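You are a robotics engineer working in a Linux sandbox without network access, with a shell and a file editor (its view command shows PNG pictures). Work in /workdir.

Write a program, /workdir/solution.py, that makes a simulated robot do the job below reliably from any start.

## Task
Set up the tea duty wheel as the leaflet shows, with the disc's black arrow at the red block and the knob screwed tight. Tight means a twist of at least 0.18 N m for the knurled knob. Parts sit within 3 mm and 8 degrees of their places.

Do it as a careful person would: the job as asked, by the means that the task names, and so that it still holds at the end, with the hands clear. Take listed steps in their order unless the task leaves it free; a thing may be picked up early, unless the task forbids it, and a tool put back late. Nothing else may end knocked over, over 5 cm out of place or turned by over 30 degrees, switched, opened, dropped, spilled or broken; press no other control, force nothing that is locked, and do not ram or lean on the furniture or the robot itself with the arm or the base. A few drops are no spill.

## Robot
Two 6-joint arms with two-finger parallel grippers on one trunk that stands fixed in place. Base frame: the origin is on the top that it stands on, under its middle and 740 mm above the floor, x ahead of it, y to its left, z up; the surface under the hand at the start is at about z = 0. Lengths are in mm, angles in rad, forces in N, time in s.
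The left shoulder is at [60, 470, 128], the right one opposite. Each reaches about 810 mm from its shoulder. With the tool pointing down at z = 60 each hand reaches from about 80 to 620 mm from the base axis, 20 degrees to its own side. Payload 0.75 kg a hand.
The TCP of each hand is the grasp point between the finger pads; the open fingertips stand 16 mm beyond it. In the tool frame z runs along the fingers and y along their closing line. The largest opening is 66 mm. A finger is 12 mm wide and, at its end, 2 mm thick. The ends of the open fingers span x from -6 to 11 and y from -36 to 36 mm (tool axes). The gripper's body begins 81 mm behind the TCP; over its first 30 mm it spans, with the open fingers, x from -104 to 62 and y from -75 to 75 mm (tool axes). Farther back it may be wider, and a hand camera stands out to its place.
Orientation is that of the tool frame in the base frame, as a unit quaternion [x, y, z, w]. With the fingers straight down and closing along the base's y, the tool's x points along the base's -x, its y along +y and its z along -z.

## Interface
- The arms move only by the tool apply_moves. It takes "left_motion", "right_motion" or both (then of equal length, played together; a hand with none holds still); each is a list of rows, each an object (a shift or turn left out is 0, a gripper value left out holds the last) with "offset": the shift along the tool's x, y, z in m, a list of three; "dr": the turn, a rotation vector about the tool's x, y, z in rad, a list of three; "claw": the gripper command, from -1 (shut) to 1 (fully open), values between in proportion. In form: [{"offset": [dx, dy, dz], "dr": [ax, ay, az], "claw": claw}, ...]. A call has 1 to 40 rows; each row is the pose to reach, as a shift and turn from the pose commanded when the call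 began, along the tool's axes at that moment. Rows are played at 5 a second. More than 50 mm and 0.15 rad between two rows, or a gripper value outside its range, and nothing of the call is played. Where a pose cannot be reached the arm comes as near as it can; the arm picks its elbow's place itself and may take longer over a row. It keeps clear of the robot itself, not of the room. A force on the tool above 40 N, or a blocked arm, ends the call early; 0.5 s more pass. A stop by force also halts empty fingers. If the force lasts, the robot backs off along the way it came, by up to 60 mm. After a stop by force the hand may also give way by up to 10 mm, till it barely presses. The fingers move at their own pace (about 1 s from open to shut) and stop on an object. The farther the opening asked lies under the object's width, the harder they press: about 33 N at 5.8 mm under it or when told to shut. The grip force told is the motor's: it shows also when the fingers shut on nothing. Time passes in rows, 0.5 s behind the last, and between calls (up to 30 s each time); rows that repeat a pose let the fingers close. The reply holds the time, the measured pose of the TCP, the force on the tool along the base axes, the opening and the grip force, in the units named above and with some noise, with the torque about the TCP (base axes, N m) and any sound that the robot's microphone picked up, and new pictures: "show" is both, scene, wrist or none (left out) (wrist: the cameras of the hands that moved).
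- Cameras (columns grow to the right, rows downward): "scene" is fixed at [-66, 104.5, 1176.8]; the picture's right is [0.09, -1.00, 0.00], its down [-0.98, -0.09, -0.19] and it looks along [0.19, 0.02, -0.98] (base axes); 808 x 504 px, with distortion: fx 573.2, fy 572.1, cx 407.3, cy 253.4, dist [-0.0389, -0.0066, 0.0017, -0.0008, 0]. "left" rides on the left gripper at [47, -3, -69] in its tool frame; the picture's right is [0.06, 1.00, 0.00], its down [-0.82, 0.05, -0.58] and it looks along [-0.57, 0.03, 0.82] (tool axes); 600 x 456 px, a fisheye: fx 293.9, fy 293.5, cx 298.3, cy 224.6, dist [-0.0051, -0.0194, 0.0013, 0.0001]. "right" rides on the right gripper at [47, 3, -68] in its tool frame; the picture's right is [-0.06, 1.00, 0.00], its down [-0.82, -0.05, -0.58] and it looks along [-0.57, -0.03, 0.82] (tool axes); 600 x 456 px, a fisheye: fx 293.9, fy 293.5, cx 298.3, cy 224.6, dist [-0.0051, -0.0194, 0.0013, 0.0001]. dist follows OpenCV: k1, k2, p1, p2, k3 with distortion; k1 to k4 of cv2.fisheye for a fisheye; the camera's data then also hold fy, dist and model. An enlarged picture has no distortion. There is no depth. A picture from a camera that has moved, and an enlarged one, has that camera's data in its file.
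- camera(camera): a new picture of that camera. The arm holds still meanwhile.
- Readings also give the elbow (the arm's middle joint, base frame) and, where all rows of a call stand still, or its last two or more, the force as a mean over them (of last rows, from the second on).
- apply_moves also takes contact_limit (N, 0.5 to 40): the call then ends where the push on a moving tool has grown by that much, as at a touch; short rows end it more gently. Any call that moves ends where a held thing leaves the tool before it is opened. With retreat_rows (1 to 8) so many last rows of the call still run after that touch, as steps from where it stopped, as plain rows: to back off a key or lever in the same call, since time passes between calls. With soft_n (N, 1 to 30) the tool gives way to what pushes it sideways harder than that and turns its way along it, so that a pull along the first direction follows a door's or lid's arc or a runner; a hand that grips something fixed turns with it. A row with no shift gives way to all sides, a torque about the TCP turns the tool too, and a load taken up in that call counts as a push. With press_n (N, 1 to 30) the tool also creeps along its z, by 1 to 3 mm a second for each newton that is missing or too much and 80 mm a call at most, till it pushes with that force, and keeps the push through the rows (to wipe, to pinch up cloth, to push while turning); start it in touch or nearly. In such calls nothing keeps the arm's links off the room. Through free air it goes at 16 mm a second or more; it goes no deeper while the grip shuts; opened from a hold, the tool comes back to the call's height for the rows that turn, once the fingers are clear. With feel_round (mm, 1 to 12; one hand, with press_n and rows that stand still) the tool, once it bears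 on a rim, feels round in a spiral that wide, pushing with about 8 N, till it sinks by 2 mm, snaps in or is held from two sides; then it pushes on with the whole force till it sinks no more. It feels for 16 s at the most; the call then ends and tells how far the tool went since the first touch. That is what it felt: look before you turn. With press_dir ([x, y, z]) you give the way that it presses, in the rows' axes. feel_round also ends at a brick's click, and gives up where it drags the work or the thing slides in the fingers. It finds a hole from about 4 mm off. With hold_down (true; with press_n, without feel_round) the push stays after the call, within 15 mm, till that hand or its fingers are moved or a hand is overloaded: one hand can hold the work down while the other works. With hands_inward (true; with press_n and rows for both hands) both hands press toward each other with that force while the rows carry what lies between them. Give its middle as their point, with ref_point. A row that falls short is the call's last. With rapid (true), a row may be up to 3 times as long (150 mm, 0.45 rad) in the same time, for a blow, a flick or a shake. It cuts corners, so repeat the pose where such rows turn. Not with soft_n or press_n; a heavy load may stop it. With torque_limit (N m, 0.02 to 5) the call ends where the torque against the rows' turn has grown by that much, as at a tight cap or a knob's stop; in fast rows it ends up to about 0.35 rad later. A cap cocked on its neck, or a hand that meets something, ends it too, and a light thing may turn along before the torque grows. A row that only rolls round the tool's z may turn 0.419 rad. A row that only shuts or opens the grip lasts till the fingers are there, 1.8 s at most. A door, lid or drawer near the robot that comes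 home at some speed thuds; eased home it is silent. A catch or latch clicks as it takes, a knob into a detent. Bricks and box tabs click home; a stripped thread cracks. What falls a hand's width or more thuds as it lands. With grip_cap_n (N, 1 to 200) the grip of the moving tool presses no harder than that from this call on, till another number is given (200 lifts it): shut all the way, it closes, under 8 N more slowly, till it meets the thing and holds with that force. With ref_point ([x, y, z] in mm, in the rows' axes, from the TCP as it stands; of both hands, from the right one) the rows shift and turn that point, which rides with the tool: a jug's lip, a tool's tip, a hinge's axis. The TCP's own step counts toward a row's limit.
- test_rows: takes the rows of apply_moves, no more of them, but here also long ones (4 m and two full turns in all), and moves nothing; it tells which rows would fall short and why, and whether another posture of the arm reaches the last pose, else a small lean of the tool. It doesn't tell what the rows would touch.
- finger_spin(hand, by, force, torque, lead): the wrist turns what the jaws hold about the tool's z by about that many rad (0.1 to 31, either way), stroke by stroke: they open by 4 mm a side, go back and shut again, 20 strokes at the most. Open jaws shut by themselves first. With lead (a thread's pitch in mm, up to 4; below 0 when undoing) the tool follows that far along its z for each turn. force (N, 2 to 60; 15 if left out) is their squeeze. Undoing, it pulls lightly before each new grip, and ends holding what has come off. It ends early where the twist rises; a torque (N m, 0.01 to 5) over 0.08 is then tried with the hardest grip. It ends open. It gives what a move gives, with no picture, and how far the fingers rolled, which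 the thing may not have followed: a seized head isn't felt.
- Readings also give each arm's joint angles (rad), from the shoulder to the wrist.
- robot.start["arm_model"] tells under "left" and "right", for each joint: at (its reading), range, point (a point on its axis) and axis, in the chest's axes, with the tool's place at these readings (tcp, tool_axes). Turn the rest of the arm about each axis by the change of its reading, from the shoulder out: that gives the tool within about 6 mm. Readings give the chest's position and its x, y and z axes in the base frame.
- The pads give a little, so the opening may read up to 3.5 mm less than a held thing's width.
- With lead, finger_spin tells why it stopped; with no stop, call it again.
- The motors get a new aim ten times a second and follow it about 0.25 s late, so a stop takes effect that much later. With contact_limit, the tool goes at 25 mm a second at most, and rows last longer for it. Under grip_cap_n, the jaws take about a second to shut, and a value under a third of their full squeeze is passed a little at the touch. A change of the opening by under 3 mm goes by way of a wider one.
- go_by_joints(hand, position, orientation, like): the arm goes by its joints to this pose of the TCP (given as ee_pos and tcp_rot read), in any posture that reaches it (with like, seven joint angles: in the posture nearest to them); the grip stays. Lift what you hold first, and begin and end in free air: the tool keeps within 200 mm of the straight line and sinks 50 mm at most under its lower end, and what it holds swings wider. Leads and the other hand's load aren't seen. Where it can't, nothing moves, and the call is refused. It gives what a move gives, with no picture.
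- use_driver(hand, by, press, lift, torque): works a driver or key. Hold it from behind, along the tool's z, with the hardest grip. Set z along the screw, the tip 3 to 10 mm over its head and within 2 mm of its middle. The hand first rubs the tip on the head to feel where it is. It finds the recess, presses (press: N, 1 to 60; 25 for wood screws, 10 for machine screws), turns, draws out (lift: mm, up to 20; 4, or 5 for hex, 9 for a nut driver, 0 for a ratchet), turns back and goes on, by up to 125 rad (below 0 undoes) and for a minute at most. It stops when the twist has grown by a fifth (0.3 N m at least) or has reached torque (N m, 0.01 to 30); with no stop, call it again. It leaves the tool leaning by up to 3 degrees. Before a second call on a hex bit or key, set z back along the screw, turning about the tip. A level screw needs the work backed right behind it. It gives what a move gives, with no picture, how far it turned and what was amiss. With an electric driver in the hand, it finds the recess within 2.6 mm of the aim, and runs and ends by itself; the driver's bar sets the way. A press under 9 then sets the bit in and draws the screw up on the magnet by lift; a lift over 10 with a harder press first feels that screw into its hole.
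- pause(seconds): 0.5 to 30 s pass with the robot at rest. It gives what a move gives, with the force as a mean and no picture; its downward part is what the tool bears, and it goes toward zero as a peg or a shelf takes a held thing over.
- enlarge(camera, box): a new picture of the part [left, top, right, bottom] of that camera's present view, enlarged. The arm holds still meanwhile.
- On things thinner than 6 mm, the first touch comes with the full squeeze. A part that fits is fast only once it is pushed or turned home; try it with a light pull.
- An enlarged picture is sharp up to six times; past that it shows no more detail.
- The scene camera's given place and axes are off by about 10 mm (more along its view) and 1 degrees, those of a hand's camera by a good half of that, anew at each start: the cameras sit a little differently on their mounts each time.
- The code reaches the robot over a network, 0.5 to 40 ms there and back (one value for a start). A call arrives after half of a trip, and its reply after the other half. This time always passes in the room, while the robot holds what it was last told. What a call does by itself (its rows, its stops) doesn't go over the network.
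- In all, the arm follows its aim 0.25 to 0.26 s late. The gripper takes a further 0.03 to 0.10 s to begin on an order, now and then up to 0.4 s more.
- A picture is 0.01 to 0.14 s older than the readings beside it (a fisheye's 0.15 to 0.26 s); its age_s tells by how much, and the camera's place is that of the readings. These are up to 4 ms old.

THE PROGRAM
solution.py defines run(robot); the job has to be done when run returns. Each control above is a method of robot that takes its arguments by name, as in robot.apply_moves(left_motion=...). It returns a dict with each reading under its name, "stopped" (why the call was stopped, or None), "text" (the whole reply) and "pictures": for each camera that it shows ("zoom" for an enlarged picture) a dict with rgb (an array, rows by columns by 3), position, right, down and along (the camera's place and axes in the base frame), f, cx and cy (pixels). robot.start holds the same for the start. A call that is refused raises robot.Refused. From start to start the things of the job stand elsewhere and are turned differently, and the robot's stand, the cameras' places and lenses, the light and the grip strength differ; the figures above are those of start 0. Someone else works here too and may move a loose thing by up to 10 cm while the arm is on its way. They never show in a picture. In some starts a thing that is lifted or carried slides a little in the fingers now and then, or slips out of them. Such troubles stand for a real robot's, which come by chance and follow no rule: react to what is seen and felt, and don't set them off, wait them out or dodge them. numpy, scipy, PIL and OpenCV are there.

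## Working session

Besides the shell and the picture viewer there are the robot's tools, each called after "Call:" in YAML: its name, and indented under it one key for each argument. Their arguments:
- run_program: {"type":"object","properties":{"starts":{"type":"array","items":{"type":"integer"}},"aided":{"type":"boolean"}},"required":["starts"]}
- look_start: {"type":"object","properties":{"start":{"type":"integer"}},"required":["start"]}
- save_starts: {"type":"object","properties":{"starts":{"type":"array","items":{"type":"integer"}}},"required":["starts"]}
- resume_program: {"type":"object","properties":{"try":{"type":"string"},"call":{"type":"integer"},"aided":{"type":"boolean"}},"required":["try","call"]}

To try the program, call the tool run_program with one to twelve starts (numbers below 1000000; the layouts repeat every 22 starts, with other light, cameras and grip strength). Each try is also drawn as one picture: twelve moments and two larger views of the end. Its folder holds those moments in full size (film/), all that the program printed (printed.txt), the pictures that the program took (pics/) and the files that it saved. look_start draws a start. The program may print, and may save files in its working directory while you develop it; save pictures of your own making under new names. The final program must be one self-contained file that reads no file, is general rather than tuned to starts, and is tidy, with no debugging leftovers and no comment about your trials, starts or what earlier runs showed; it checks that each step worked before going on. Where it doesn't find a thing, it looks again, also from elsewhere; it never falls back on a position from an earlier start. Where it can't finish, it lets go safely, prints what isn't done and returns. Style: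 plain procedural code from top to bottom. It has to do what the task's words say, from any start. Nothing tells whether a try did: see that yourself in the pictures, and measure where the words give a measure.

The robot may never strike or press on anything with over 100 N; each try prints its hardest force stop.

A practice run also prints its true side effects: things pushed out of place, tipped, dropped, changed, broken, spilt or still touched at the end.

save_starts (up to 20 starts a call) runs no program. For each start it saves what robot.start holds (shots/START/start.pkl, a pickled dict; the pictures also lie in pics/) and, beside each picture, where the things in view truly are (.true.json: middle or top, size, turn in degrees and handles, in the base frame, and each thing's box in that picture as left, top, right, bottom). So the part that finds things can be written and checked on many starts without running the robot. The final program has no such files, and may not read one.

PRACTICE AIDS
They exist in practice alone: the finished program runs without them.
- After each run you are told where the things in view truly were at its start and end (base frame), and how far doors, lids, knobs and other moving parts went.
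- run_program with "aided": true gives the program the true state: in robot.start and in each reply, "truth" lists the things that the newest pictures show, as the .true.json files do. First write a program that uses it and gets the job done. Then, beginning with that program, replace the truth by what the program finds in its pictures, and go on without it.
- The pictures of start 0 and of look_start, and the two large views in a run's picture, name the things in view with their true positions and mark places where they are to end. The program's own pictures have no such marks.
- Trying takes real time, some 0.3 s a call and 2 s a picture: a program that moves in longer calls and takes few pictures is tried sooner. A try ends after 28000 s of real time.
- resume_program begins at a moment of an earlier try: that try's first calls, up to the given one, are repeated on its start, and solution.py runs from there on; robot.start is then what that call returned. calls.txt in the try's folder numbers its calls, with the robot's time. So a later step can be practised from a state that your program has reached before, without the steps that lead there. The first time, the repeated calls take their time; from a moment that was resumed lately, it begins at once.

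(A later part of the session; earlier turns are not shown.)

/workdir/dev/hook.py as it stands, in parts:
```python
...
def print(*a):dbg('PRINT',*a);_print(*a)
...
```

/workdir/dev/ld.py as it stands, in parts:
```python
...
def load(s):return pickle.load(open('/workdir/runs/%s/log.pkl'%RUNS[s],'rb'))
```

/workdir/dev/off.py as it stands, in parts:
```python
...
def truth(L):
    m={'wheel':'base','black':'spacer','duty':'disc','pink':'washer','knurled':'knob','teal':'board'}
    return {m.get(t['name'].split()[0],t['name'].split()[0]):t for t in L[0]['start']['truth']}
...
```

```bash
cd /workdir; for s in 44 45 47 48 50 51 53 55; do echo == $s; grep -h "fit_part" runs/018_start$s/dbg.txt | awk '{print $1,$3,$4,$5,$6,$7,$8,$9,$(NF-1)}' | head -24 | cut -c1-70; done
```

```text
== 44
[252] green 0.92 305 [254.09 243.78 22.92] near 0.62
[303] yellow 0.96 284 [149.9 269.56 22.48] near 0.87
[353] red 0.83 276 [264.26 181.12 23.53] near 0.46
[403] orange 0.84 259 [ 74.88 309.23 12.73] 0.86
[452] purple 0.80 246 [266.91 358.12 21.82] near 0.29
[504] blue 0.67 186 [ 76.86 220.64 12.7 87.23
[524] blue 0.40 149 [ 81.55 220.69 20.04] 110.10
[587] blue 0.76 268 [ 75.63 213.95 15.2 91.25
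[666] blue 0.28 87 [ 84.01 221.25 -4.95] 174.85
[733] blue 0.72 228 [ 41.61 148.77 14.18] 90.55
[812] blue 0.75 237 [ 41.93 150.47 15. 90.50
[890] blue 0.71 225 [ 42.76 151.63 15.8 89.53
[971] blue 0.77 272 [ 43.24 149.57 16.05] 91.24
[1051] blue 0.70 222 [ 43.5 149.61 14.4 89.35
[1132] blue 0.79 278 [ 44. 150.15 15.32] 91.41
[1211] blue 0.74 261 [ 44.81 152.33 15.83] 91.00
[1290] blue 0.84 295 [ 51.08 151.35 14.63] 89.72
[1371] blue 0.77 269 [ 51.31 152.68 15.39] 91.57
[1450] blue 0.77 272 [ 51.24 151.48 15.83] 91.47
[1529] blue 0.68 216 [ 49.54 151.78 14.36] 90.59
== 45
[252] green 0.80 278 [324.26 305.18 22.72] near 0.66
[303] yellow 0.90 320 [158.59 280.22 22.14] near 1.03
[355] red 0.84 259 [267.01 231.27 22.59] near 0.31
[407] orange 0.76 253 [223.71 394.67 20.66] near 22.55
[456] purple 0.73 224 [308.75 377.62 22.26] near 0.55
[505] blue 0.90 343 [177.14 180.6 22.64] near 0.34
[557] blue 0.87 268 [265.46 -15.64 29.56] near 1.74
[581] spacer 1.00 210 [ 43.29 -142.41 5.57] 2.08
[630] disc 0.88 364 [ 239.25 -196.43 18.27] 0.20
[665] disc 0.87 359 [ 370.5 -200.33 18.58] 0.47
[725] disc 0.73 303 [196.52 22.17 46.05] near 0.70
[787] disc 0.79 329 [196.36 22.05 45.47] near 0.09
[849] disc 0.77 318 [197.13 22.11 45.94] near 0.43
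[906] disc 0.80 332 [197.09 22.74 45.34] near 0.48
[961] disc 0.76 314 [197.11 21.8 45.62] near 0.68
[1016] disc 0.78 321 [197.36 21.91 45.26] near 0.69
[1070] disc 0.88 364 [196.68 22.25 44.86] near 0.63
[1132] disc 0.85 352 [196.05 22.18 45.18] near 0.36
[1188] disc 0.83 347 [196.84 21.45 45.52] near 0.08
[1243] disc 0.81 335 [196.86 22.33 45.17] near 0.59
[1306] disc 0.85 348 [196.67 22.38 45.16] near 0.60
[1362] disc 0.80 329 [196.78 21.93 45.57] near 0.54
== 47
[245] green 0.77 267 [281.87 211.54 23.04] near 0.97
[294] yellow 0.94 324 [172.44 274.79 22.87] near 0.02
[346] red 0.98 329 [227.88 184.24 22.47] near 0.57
[403] orange 0.37 118 [-180.88 -229.12 4.89] near 148.79
[467] orange 0.79 242 [175.29 384.47 23.28] near 1.24
[524] purple 0.95 328 [310.85 300.88 22.31] near 0.20
[576] blue 0.97 323 [148.03 184.35 22.54] near 0.41
[629] blue 0.81 251 [279.54 34.65 34.95] near 12.75
[680] spacer 0.86 187 [ -18.05 -147.98 4.73] 0.68
[734] disc 0.81 332 [ 251.69 -183.61 19.16] 0.25
[768] disc 0.84 347 [ 360.38 -258.44 20. 0.03
[826] disc 0.75 307 [199.93 26.12 44. ] 0.17
[881] disc 0.82 337 [200.31 26.71 44.75] near 0.31
[936] disc 0.73 305 [200.19 26.92 44.6 ] 0.34
[992] disc 0.74 303 [199.98 26.91 44.27] near 0.49
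[1048] disc 0.79 328 [200.26 26.99 45.35] near 0.23
[1103] disc 0.77 316 [200.23 26.31 44.97] near 0.26
[1157] disc 0.74 309 [200.28 26.25 44.74] near 0.09
[1211] disc 0.78 319 [200.66 26.93 43.97] near 0.37
[1268] disc 0.75 311 [199.77 26.9 44.58] near 0.15
[1324] disc 0.72 298 [200.07 26.65 44.43] near 0.45
[1379] disc 0.67 276 [200.52 26.24 44.38] near 0.50
[1434] disc 0.75 308 [200.39 26.62 44.29] near 0.45
== 48
[252] green 0.85 261 [377.06 283.02 24.65] near 0.42
[302] yellow 0.89 307 [229.28 290.33 24.26] near 0.79
[352] red 0.79 272 [330.65 186.24 22.6 ] 0.09
[401] orange 0.74 245 [200.95 349.76 25.39] near 178.58
[432] orange 0.87 341 [266.46 152.85 31.46] near 90.12
[465] orange 0.88 260 [266.3 167.49 23.29] near 1.23
[515] purple 0.91 315 [365.67 371.88 24.12] near 0.85
[565] blue 0.87 268 [158.04 219.22 13.55] near 0.29
[616] blue 0.80 278 [303.25 32.85 29.55] near 2.36
[668] spacer 0.42 94 [ 246.58 -281.47 23.5 27.57
[732] spacer 0.44 96 [ 245.28 -281.1 24.11] 26.31
[741] spacer 0.96 205 [ 257.9 -333.37 15.44] 1.53
[792] disc 0.77 320 [ 351.19 -214.96 18.15] 1.02
[826] disc 0.83 349 [380.05 -80.52 18.08] near 0.39
[851] disc 0.87 365 [380.13 -80.6 17.39] near 0.77
[885] disc 0.83 344 [380.23 -79.32 17.81] near 0.68
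[920] disc 0.86 359 [379.4 -79.11 18.05] near 0.44
[955] disc 0.91 379 [379.55 -80.17 17.49] near 0.45
[990] disc 0.89 369 [380.08 -79.82 17.32] near 0.25
[1025] disc 0.78 324 [380.67 -78.87 18.06] near 0.53
[1061] disc 0.72 300 [379.88 -80.18 18.52] near 0.40
[1096] disc 0.80 330 [380.88 -77.99 18.12] near 0.36
[1132] disc 0.87 364 [380.94 -80.4 17.53] near 0.47
[1167] disc 0.79 330 [380.95 -80.39 18.23] near 0.40
== 50
[257] green 0.89 306 [328.37 247.16 22.39] near 1.03
[309] yellow 0.81 241 [174.67 248.58 23.1 ] 0.54
[359] red 0.69 254 [233.42 183.23 23.21] near 1.16
[426] orange 0.86 295 [126.68 345.53 23.88] near 1.25
[476] purple 0.94 291 [315.56 366.85 22.5 ] 0.91
[525] blue 0.81 241 [111.34 176.09 22.56] near 2.95
[577] spacer 0.54 123 [ 86.81 -288.64 -0.89] 25.28
[603] spacer 0.56 126 [ 89.31 -288.47 1.29] 37.87
[621] spacer 0.68 157 [ 91.26 -305.28 15.22] 68.47
[639] spacer 0.55 123 [ 88.08 -290.21 -0.49] 20.76
[656] spacer 0.60 130 [ 90.07 -283.55 -8.69] 34.82
[726] spacer 0.52 118 [ 89.67 -289.45 5.93] 29.11
[746] spacer 0.58 126 [ 86.94 -289.37 -2.07] 10.58
[766] spacer 0.52 119 [ 88.22 -294.77 1.37] 27.25
[785] spacer 0.70 163 [ 97.2 -310.04 -1.69] 67.97
[854] spacer 0.56 126 [ 86.07 -288.68 0.39] 26.09
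[877] spacer 0.59 137 [ 91.99 -277.44 19.27] 65.88
[895] spacer 0.55 124 [ 87.26 -294.3 -2.97] 26.46
== 51
[245] green 0.81 308 [328.21 270.48 21.89] near 0.90
[284] green 0.74 245 [291.1 110.97 21.4 ] 0.51
[334] yellow 0.72 222 [219.89 264.06 23.56] near 3.80
[385] red 0.79 242 [251.08 164.86 23.43] near 4.34
[436] orange 0.68 212 [189.69 400.65 21.76] near 12.81
[629] orange 0.82 284 [291.86 111.61 23.43] near 2.68
[680] purple 0.55 190 [318.43 363.37 23.95] near 1.62
[731] blue 0.73 251 [179.21 200.81 23.68] near 1.27
[784] spacer 0.98 204 [ 36.11 -168.14 6.26] 1.39
[833] disc 0.77 317 [ 257.98 -230.66 17.24] 1.08
[889] disc 0.73 299 [207.29 -19.56 45.74] near 0.17
[925] disc 0.78 318 [ 351.09 -142.48 17.47] 0.14
[981] disc 0.63 257 [206.96 -20.33 45.97] near 0.10
[1036] disc 0.73 298 [207.12 -19.49 45.09] near 0.79
[1092] disc 0.69 282 [206.82 -19.61 45.12] near 0.97
[1147] disc 0.84 344 [207.24 -18.8 44.69] near 0.75
[1203] disc 0.77 318 [207.14 -19.8 44.69] near 0.84
[1257] disc 0.71 291 [207.28 -18.51 45.2 ] 0.86
[1319] disc 0.66 269 [206.97 -18.76 45.69] near 1.00
[1374] disc 0.73 297 [206.93 -18.79 44.99] near 0.95
[1428] disc 0.70 285 [207.46 -18.66 45.52] near 0.91
[1482] disc 0.67 273 [206.9 -19.26 45.12] near 1.09
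[1537] disc 0.66 275 [207.16 -19.57 44.6 ] 0.71
== 53
[245] green 0.76 263 [278.8 193.7 21.57] near 0.21
[274] green 0.86 265 [251.07 118.88 21.57] near 0.30
[303] green 0.88 293 [250.49 119.34 21.5 ] 1.12
[332] green 0.83 276 [250.8 118.74 21.78] near 1.34
[361] green 0.85 263 [250.19 118.43 22.09] near 0.25
[390] green 0.88 270 [251.82 118.44 21.82] near 0.28
[420] green 0.86 286 [250.44 118.94 21.28] near 1.09
[449] green 0.82 272 [251.27 119.57 21.6 ] 1.20
[479] green 0.87 269 [250.53 119.03 21.95] near 0.26
[508] green 0.80 264 [249.97 119.38 21.84] near 1.36
[537] green 0.88 293 [250.55 117.97 21.16] near 0.75
[566] green 0.89 295 [250.03 118.53 21.29] near 0.98
[596] green 0.88 272 [250.3 119.79 21.82] near 0.38
[626] green 0.89 296 [250.47 119.36 21.21] near 0.90
== 55
[259] green 0.89 297 [286.47 207.53 23.04] near 0.20
[310] yellow 0.87 290 [136.85 289.36 22.46] near 0.92
[360] red 0.98 302 [229.82 183.94 22.41] near 0.75
[411] orange 0.89 330 [ 79.5 307.87 15.71] 23.58
[460] purple 1.00 281 [206.34 397.08 19.93] near 20.20
[520] blue 0.85 281 [ 66.55 158.94 11.63] 0.78
[572] spacer 0.92 198 [ 98.64 -134.62 13.27] 34.01
[628] disc 0.84 343 [ 276.6 -194.12 19.93] 0.54
[694] disc 0.80 337 [216.56 18.72 44.64] near 0.31
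[749] disc 0.86 360 [216.83 18.42 44.69] near 0.26
[804] disc 0.84 351 [216.74 19.22 44.37] near 0.33
[858] disc 0.83 346 [216.49 19.21 44.36] near 0.32
[913] disc 0.84 354 [216.15 19.01 44.37] near 0.28
[967] disc 0.75 317 [216.35 19.47 44.92] near 0.63
[1021] disc 0.86 362 [216.42 18.65 44.55] near 0.47
[1075] disc 0.86 361 [216.69 19.21 44.35] near 0.43
[1129] disc 0.85 359 [216.49 19.75 44.15] near 0.24
[1184] disc 0.85 359 [216.6 19.11 44.34] near 0.25
[1239] disc 0.86 360 [216.57 19.76 44.12] near 0.41
[1294] disc 0.84 353 [216.38 19.96 44.67] near 0.15
[1349] disc 0.85 356 [216.06 19.28 44.31] near 0.26
```

```bash
cd /workdir; cat > /tmp/t1.py <<'E'
import pickle,numpy as np
T=pickle.load(open('dev/truth.pkl','rb'))
print(type(T), list(T.keys())[:3] if isinstance(T,dict) else len(T))
t=T[6]
print(t)
E
./py /tmp/t1.py | cut -c1-2500; cat dev/surv.py | head -60
```

```text
<class 'dict'> [0, 1, 2]
{'base': {'name': 'wheel base', 'centre': [215.0, 20.0, 43.0], 'size': [210.0, 210.0, 65.0], 'yaw': -90.0, 'tilt': 0, 'foot_top_z': [10.0, 75.0], 'box': [392, 203, 479, 286]}, 'red': {'name': 'red name block', 'centre': [230.0, 185.0, 23.0], 'size': [52.0, 30.0, 25.0], 'yaw': -82.0, 'tilt': 0, 'foot_top_z': [10.0, 35.0], 'box': [357, 230, 378, 248]}, 'yellow': {'name': 'yellow name block', 'centre': [171.0, 249.0, 23.0], 'size': [52.0, 30.0, 25.0], 'yaw': 178.0, 'tilt': 0, 'foot_top_z': [10.0, 35.0], 'box': [333, 251, 347, 274]}, 'green': {'name': 'green name block', 'centre': [324.0, 249.0, 23.0], 'size': [52.0, 30.0, 25.0], 'yaw': 127.0, 'tilt': 0, 'foot_top_z': [10.0, 35.0], 'box': [329, 192, 351, 214]}, 'blue': {'name': 'blue name block', 'centre': [108.0, 177.0, 23.0], 'size': [52.0, 30.0, 25.0], 'yaw': 115.0, 'tilt': 0, 'foot_top_z': [10.0, 35.0], 'box': [358, 276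, 380, 297]}, 'purple': {'name': 'purple name block', 'centre': [311.0, 368.0, 23.0], 'size': [52.0, 30.0, 25.0], 'yaw': 78.0, 'tilt': 0, 'foot_top_z': [10.0, 35.0], 'box': [283, 201, 305, 219]}, 'orange': {'name': 'orange name block', 'centre': [123.0, 346.0, 23.0], 'size': [52.0, 30.0, 25.0], 'yaw': 114.0, 'tilt': 0, 'foot_top_z': [10.0, 35.0], 'box': [286, 272, 309, 292]}, 'spacer': {'name': 'black spacer', 'centre': [104.0, -339.0, 15.0], 'size': [32.0, 32.0, 10.0], 'yaw': 172.0, 'tilt': 0, 'foot_top_z': [10.0, 20.0], 'box': [582, 277, 597, 291]}, 'disc': {'name': 'duty disc', 'centre': [252.0, -264.0, 19.0], 'size': [116.0, 116.0, 18.0], 'yaw': -95.0, 'tilt': 0, 'foot_top_z': [10.0, 28.0], 'box': [528, 206, 575, 250]}, 'washer': {'name': 'pink washer', 'centre': [38.0, -176.0, 5.0], 'size': [24.0, 23.0, 9.0], 'yaw': -37.0, 'tilt': 0, 'foot_top_z': [0.0, 9.0], 'box': [516, 309, 527, 320]}, 'knob': {'name': 'knurled knob', 'centre': [88.0, -289.0, 11.0], 'size': [26.0, 25.0, 17.0], 'yaw': -32.0, 'tilt': 46, 'foot_top_z': [-6.0, 29.0], 'box': [563, 286, 576, 299]}, 'tea': {'name': 'tea duty wheel leaflet', 'centre': [543.0, 420.0, 133.0], 'size': [420.0, 193.0, 265.0], 'yaw': -90.0, 'tilt': 0, 'foot_top_z': [0.0, 265.0], 'box': [164, 50, 359, 168]}, 'board': {'name': 'teal work board', 'centre': [270.0, 20.0, 5.0], 'size': [740.0, 340.0, 10.0], 'yaw': -90.0, 'tilt': 0, 'foot_top_z': [0.0, 10.0], 'box': [282, 159, 593, 295]}}
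from off import *
D=pickle.load(open('/tmp/surv.pkl','rb'))
def prep(s):
    d=D[s];T=d['T'];w=SimpleNamespace(base=d['base'],placed=[],arms=[SimpleNamespace(joint_points=f) for f in d['feet']])
    VV=[SimpleNamespace(**{**vars(v),'image':v.image.astype(np.float32)}) for v in d['views']]
    for h in('left','right'):
        a=SimpleNamespace(world=w,cast=np.zeros(3,np.float32));V=[v for v in VV if v.side==h];balance_colours(a,V)
        for v in V:v.image-=a.cast
    return w,VV,T
```

```bash
cd /workdir; cat > /tmp/t1.py <<'E'
import pickle,glob,collections
C=collections.Counter()
for f in glob.glob('runs/*/log.pkl'):
    try:D=pickle.load(open(f,'rb'))
    except Exception as e: continue
    L=D['log'] if isinstance(D,dict) and 'log' in D else []
    for e in L:
        try:
            if e[2].get('stopped'):
                import re
                C[re.sub(r'[\d.]+','#',e[2]['stopped'])[:200]]+=1
        except Exception: pass
for k,v in C.most_common():print(v,k)
E
./py /tmp/t1.py; grep -rhi "contact" runs/*/printed.txt runs/*/calls.txt | head -5 | cut -c1-300; sed -n '/^\[43[0-9]\] fit_part/,/INSTALLED orange/p' runs/018_start51/dbg.txt | cut -c1-200 | head -70
```

```text
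12 stopped in row # (left hand): the held thing left the tool; the commanded pose is now the measured one
4 stopped in row # (right hand): the force on the tool passed its limit at # N (the readings are from after the stop); the commanded pose is now the measured one
4 the jaws are shut, and hold nothing
2 the arm has no room for the strokes
1 stopped in row # (right hand): the torque grew by the amount asked; the commanded pose is now the measured one
[436] fit_part orange 0.68 212 [189.69 400.65  21.76] near [186. 400.  20.] tilt 12.81 2.10
[602] plan left orange cost 2.38 w 52 holdtilt 9.00 tooltilt 9.06 rest [290. 110.  10.] 38.02
[607]   refit orange 0.91 146 [-0.22 -0.03  0.43 -1.44 -0.07 -3.16]
[609]   touch [ 0.18 -0.08 -0.09 -0.    0.13 -0.54]
[611] picked 44.40
[613]   refit orange 1.00 141 [-1.38 -0.89 -0.23 -0.22 -1.03 -2.69]
[618]   touch [ 0.11 -0.14 -0.14 -0.12  3.16 -1.94]
[620] released
[620] CHECKPOINT orange_put
[629] fit_part orange 0.82 284 [291.86 111.61  23.43] near [292.14 110.76  20.43] tilt 2.68 2.54
[631] plan left orange cost 0.27 w 30 holdtilt 0.00 tooltilt 2.68 rest None 1.63
[636]   refit orange 0.99 145 [-0.27  1.    0.24 -1.38 -0.76 -1.52]
[638]   touch [ 0.03  0.03 -0.16 -0.64  0.34 -1.26]
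[639]   touch [ 0.03  0.03 -0.16 -0.53  0.53 -0.95]
[641] picked 28.80
[646]   refit orange 0.99 115 [-0.02  2.39 -0.17 -0.82 -0.43 -1.98]
[648]   base [207.39 -19.42  26.27] 151.74 0.08 share 1.00 160
[653]   refit orange 0.98 114 [ 0.21 -0.67  0.5   0.2   0.23  0.27]
[656]   touch [-0.03  0.08  0.01 -0.13  0.14  0.34]
[657]   touch [-0.03  0.08  0.01 -0.19 -0.05 -0.67]
[659] released
[659] CHECKPOINT orange_put
[665]   base [206.75 -19.98  26.3 ] 151.69 0.06 share 0.93 109
[671]   base [206.72 -19.8   25.88] 151.55 0.06 share 0.99 134
[671] inspect orange [ 2.38  2.92  0.45 -1.08  0.11  1.79] share 0.77 238
[671] INSTALLED orange True 50.93
```

```bash
cd /workdir; for s in 45 55; do echo == $s; sed -n '/INSTALLED spacer/,$p' runs/018_start$s/dbg.txt | grep -v CHECK | cut -c1-150 | head -62; done
```

```text
== 45
[621] INSTALLED spacer True 8.51
[630] fit_part disc 0.88 364 [ 239.25 -196.43   18.27] near [ 238.68 -196.25   17.33] tilt 0.20 3.08
[634]   base [196.24  22.28  26.23] 151.51 0.15 share 0.89 178
[636] plan right disc cost 0.01 w 36.00 holdtilt 0.00 tooltilt 0.20 rest None 0.98
[640]   refit disc 0.88 168 [-0.06 -0.04  0.    0.07 -0.44  0.03]
[642]   touch [ 0.01 -0.44  0.29 -0.09  0.49 -1.27]
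[643]   touch [-0.04 -0.34 -0.06  0.35  0.42 -0.97]
[645] picked 34.60
[646] PRINT disc: the right arm finds no way to where it should go
[647]   touch [-0.11  0.1  -0.11  0.3   0.11  0.13]
[652]   touch [ 0.15  0.04  0.15  0.3  -0.37 -0.61]
[654] released
[665] fit_part disc 0.87 359 [ 370.5  -200.33   18.58] near [ 369.94 -200.61   17.61] tilt 0.47 2.81
[669]   base [196.69  22.39  26.1 ] 151.58 0.10 share 0.82 161
[671] plan right disc cost 0.02 w 36.00 holdtilt 0.00 tooltilt 0.47 rest None 1.38
[676]   refit disc 0.86 165 [-0.11  0.35 -0.   -0.13  0.14 -0.11]
[678]   touch [-0.07  0.01  0.22  0.15 -0.62 -0.21]
[680] picked 35.10
[686]   refit disc 0.34 53 [ 0.99  1.99 -0.    0.01 -0.36  0.65]
[686]   refit disc 0.82 129 [-2.22  0.31 -0.   -0.34  0.06 -0.05]
[686]   refit disc 0.81 127 [-2.21  0.3  -0.   -0.74  0.45  1.87]
[686]   refit disc 0.65 101 [-3.72 -1.92  0.   -0.11 -0.35 -0.79]
[686]   refit disc 0.80 125 [-2.19  0.25 -0.    0.01 -0.34 -1.96]
[686]   refit disc 0.51 79 [-0.89 -0.53  0.    0.52 -0.91 -0.23]
[686]   refit disc 0.81 127 [ 0.42  2.71 -0.    0.79 -1.21  0.54]
[686]   refit disc 0.74 116 [ 0.61  3.02 -0.    0.68 -1.03  2.38]
[686]   refit disc 0.53 82 [-0.66 -0.53  0.   -0.82  0.42 -0.68]
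[688]   base [196.61  22.63  26.21] 151.68 0.11 share 0.77 86
[694]   refit disc 0.55 84 [-0.44  0.09  0.   -0.94  0.76  1.67]
[694]   refit disc 0.90 138 [ 1.09 -0.27  0.   -0.18  0.33  0.96]
[694]   refit disc 0.90 138 [ 1.09 -0.27  0.    0.29 -0.12 -0.93]
[694]   refit disc 0.90 138 [ 1.09 -0.27  0.   -0.64  0.77  2.85]
[694]   refit disc 0.90 139 [-1.94 -2.89  0.   -0.2   0.37  0.76]
[694]   refit disc 0.94 144 [ 3.84  2.13  0.    0.68 -0.78  3.43]
[694]   refit disc 0.87 134 [ 3.26  1.68  0.    0.25 -0.36  4.94]
[694]   refit disc 0.90 138 [-1.94 -2.89  0.    0.35 -0.18 -1.08]
[694]   refit disc 0.89 136 [ 4.08  2.32 -0.   -0.16  0.3   1.14]
[697]   touch [-0.12  0.35 -0.28  0.56 -0.82 -1.52]
[698]   touch [-0.19  0.34 -0.15  0.94 -0.46 -1.29]
[699]   touch [-0.19  0.34 -0.15  1.27 -0.62 -1.27]
[701] released
[707]   base [196.62  22.92  25.67] 151.44 0.15 share 0.79 134
[713]   base [196.1   22.44  26.04] 151.63 0.14 share 0.84 144
[713] inspect disc None share 0.44 125
[725] fit_part disc 0.73 303 [196.52  22.17  46.05] near [195.96  22.81  43.65] tilt 0.70 2.13
[729]   base [195.92  22.14  26.04] 151.64 0.05 share 0.87 189
[731] plan left disc cost 0.03 w 36.00 holdtilt 0.00 tooltilt 0.70 rest None 0.98
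[735]   refit disc 0.75 144 [ 0.27  0.16 -0.   -0.62  0.3  -1.66]
[737]   touch [ 0.01 -0.09  0.3   0.24  0.36  0.59]
[739] picked 35.10
[744]   refit disc 0.81 129 [ 3.98  4.99  0.   -1.02  0.72 -1.3 ]
[746]   base [196.89  21.85  26.96] 151.95 0.10 share 0.77 133
[752]   refit disc 0.82 129 [-0.47 -0.77 -0.   -0.13  0.05 -0.05]
[755]   touch [-0.07 -0.37 -0.04  0.46 -3.5  -5.72]
[756]   touch [-0.04 -0.69 -0.05  0.53 -3.49 -8.77]
[759]   refit disc 0.85 135 [-0.65 -0.31 -0.    0.04  0.12  0.1 ]
[762]   touch [-0.03 -0.57  0.05 -0.35  0.17 -2.23]
[763]   touch [-0.05 -0.74 -0.05 -0.55  0.17 -3.12]
[764]   touch [ 0.03 -0.64 -0.15 -0.41  0.11 -3.31]
[766] released
[772]   base [196.78  22.27  25.94] 151.57 0.12 share 0.90 170
[778]   base [196.58  21.92  26.33] 151.40 0.11 share 0.88 164
== 55
[619] INSTALLED spacer True 9.31
[628] fit_part disc 0.84 343 [ 276.6  -194.12   19.93] near [ 277.65 -194.39   17.25] tilt 0.54 2.77
[632]   base [217.08  19.72  26.06] -179.93 0.22 share 0.81 158
[634] plan right disc cost 0.03 w 36.00 holdtilt 0.00 tooltilt 0.54 rest None 1.51
[640]   refit disc 0.82 159 [-0.41  0.12 -0.   -0.24  0.2  -0.8 ]
[642]   touch [-0.08 -0.09  0.09 -0.72  0.66 -0.1 ]
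[644] picked 34.80
[650]   refit disc 0.71 113 [-0.24  0.12 -0.   -0.39  0.37 -0.45]
[652]   base [216.46  18.77  26.81] -179.46 0.23 share 0.64 97
[658]   refit disc 0.86 137 [-0.32  0.11  0.    0.26 -0.08  0.29]
[661]   touch [-0.09  0.19  0.21  1.05  0.32 -3.59]
[662]   touch [ 0.06  0.22 -0.2   1.07  0.21 -6.38]
[665]   refit disc 0.83 131 [ 0.1   0.01  0.    0.03 -0.03  0.04]
[668]   touch [ 0.4  -0.05 -0.3   0.33  0.06  1.91]
[669]   touch [ 0.35 -0.13 -0.22  0.62 -0.27 -0.27]
[671] released
[677]   base [216.29  19.74  26.26] -179.97 0.17 share 0.72 124
[683]   base [216.73  19.11  26.06] -179.45 0.05 share 0.89 157
[683] inspect disc None share 0.44 126
[694] fit_part disc 0.80 337 [216.56  18.72  44.64] near [216.75  19.42  42.43] tilt 0.31 1.96
[698]   base [216.86  18.4   26.05] -179.49 0.14 share 0.91 170
[700] plan left disc cost 0.02 w 36.00 holdtilt 0.00 tooltilt 0.31 rest None 1.15
[705]   refit disc 0.83 159 [ 0.04  0.03  0.   -0.24  0.12 -0.67]
[707]   touch [-0.1   0.09  0.11  0.87 -0.23 -0.88]
[709] picked 34.80
[714]   refit disc 0.81 128 [-0.35  0.16 -0.   -0.18  0.53 -0.16]
[716]   base [216.47  18.38  26.75] -179.37 0.18 share 0.69 96
[722]   refit disc 0.90 141 [-0.14 -0.08  0.   -0.05  0.04  0.08]
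[725]   touch [-0.    0.    0.01  0.47 -0.52 -0.09]
[726]   touch [ 0.09 -0.13 -0.12 -0.57 -0.17 -1.16]
[728] released
[734]   base [216.99  19.01  26.46] -179.82 0.05 share 0.79 120
[740]   base [216.47  18.63  26.02] -179.52 0.14 share 0.82 132
[740] inspect disc None share 0.32 89
[749] fit_part disc 0.86 360 [216.83  18.42  44.69] near [216.98  17.41  45.29] tilt 0.26 2.16
[753]   base [216.82  19.23  26.31] -179.83 0.03 share 0.83 151
[755] plan left disc cost 0.02 w 36.00 holdtilt 0.00 tooltilt 0.26 rest None 1.25
[759]   refit disc 0.75 145 [ 0.16  0.18 -0.   -0.08  0.33 -1.09]
[761]   touch [ 0.02 -0.04  0.08 -0.09  0.06 -1.47]
[762]   touch [ 0.02 -0.04  0.15 -0.29  0.02 -1.18]
[764] picked 34.80
[769]   refit disc 0.81 126 [-0.36  0.55 -0.   -0.35  1.09  0.99]
[771]   base [216.05  18.11  26.48] -179.51 0.18 share 0.81 107
[777]   refit disc 0.89 140 [-0.07 -0.22 -0.   -0.11  0.01  0.07]
[780]   touch [-0.07 -0.15 -0.15 -0.12  0.05 -1.2 ]
[781]   touch [ 0.07 -0.03 -0.37 -0.56  0.02 -1.5 ]
[783] released
[789]   base [216.9   19.05  26.19] -179.46 0.17 share 0.75 115
[795]   base [216.84  18.55  26.33] -179.35 0.10 share 0.88 142
[795] inspect disc None share 0.45 126
[804] fit_part disc 0.84 351 [216.74  19.22  44.37] near [216.87  18.58  45.91] tilt 0.33 2.86
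[808]   base [216.21  19.16  25.9 ] -179.44 0.17 share 0.81 144
[810] plan left disc cost 0.02 w 36.00 holdtilt 0.00 tooltilt 0.33 rest None 0.77
[814]   refit disc 0.75 145 [ 0.01 -0.01 -0.    0.03  0.03  0.07]
[816]   touch [-0.11  0.09 -0.11  0.71 -0.48 -0.95]
[818] picked 34.80
[823]   refit disc 0.85 134 [-0.29  0.2  -0.   -0.27  0.83  0.58]
[825]   base [216.46  18.27  26.7 ] -179.29 0.19 share 0.76 102
[831]   refit disc 0.87 138 [-0.08 -0.13 -0.   -0.03 -0.02  0.07]
[834]   touch [-0.02  0.12 -0.03 -0.2  -0.31 -0.56]
[835]   touch [-0.1  -0.05  0.23 -0.19  0.44 -0.09]
[837] released
```

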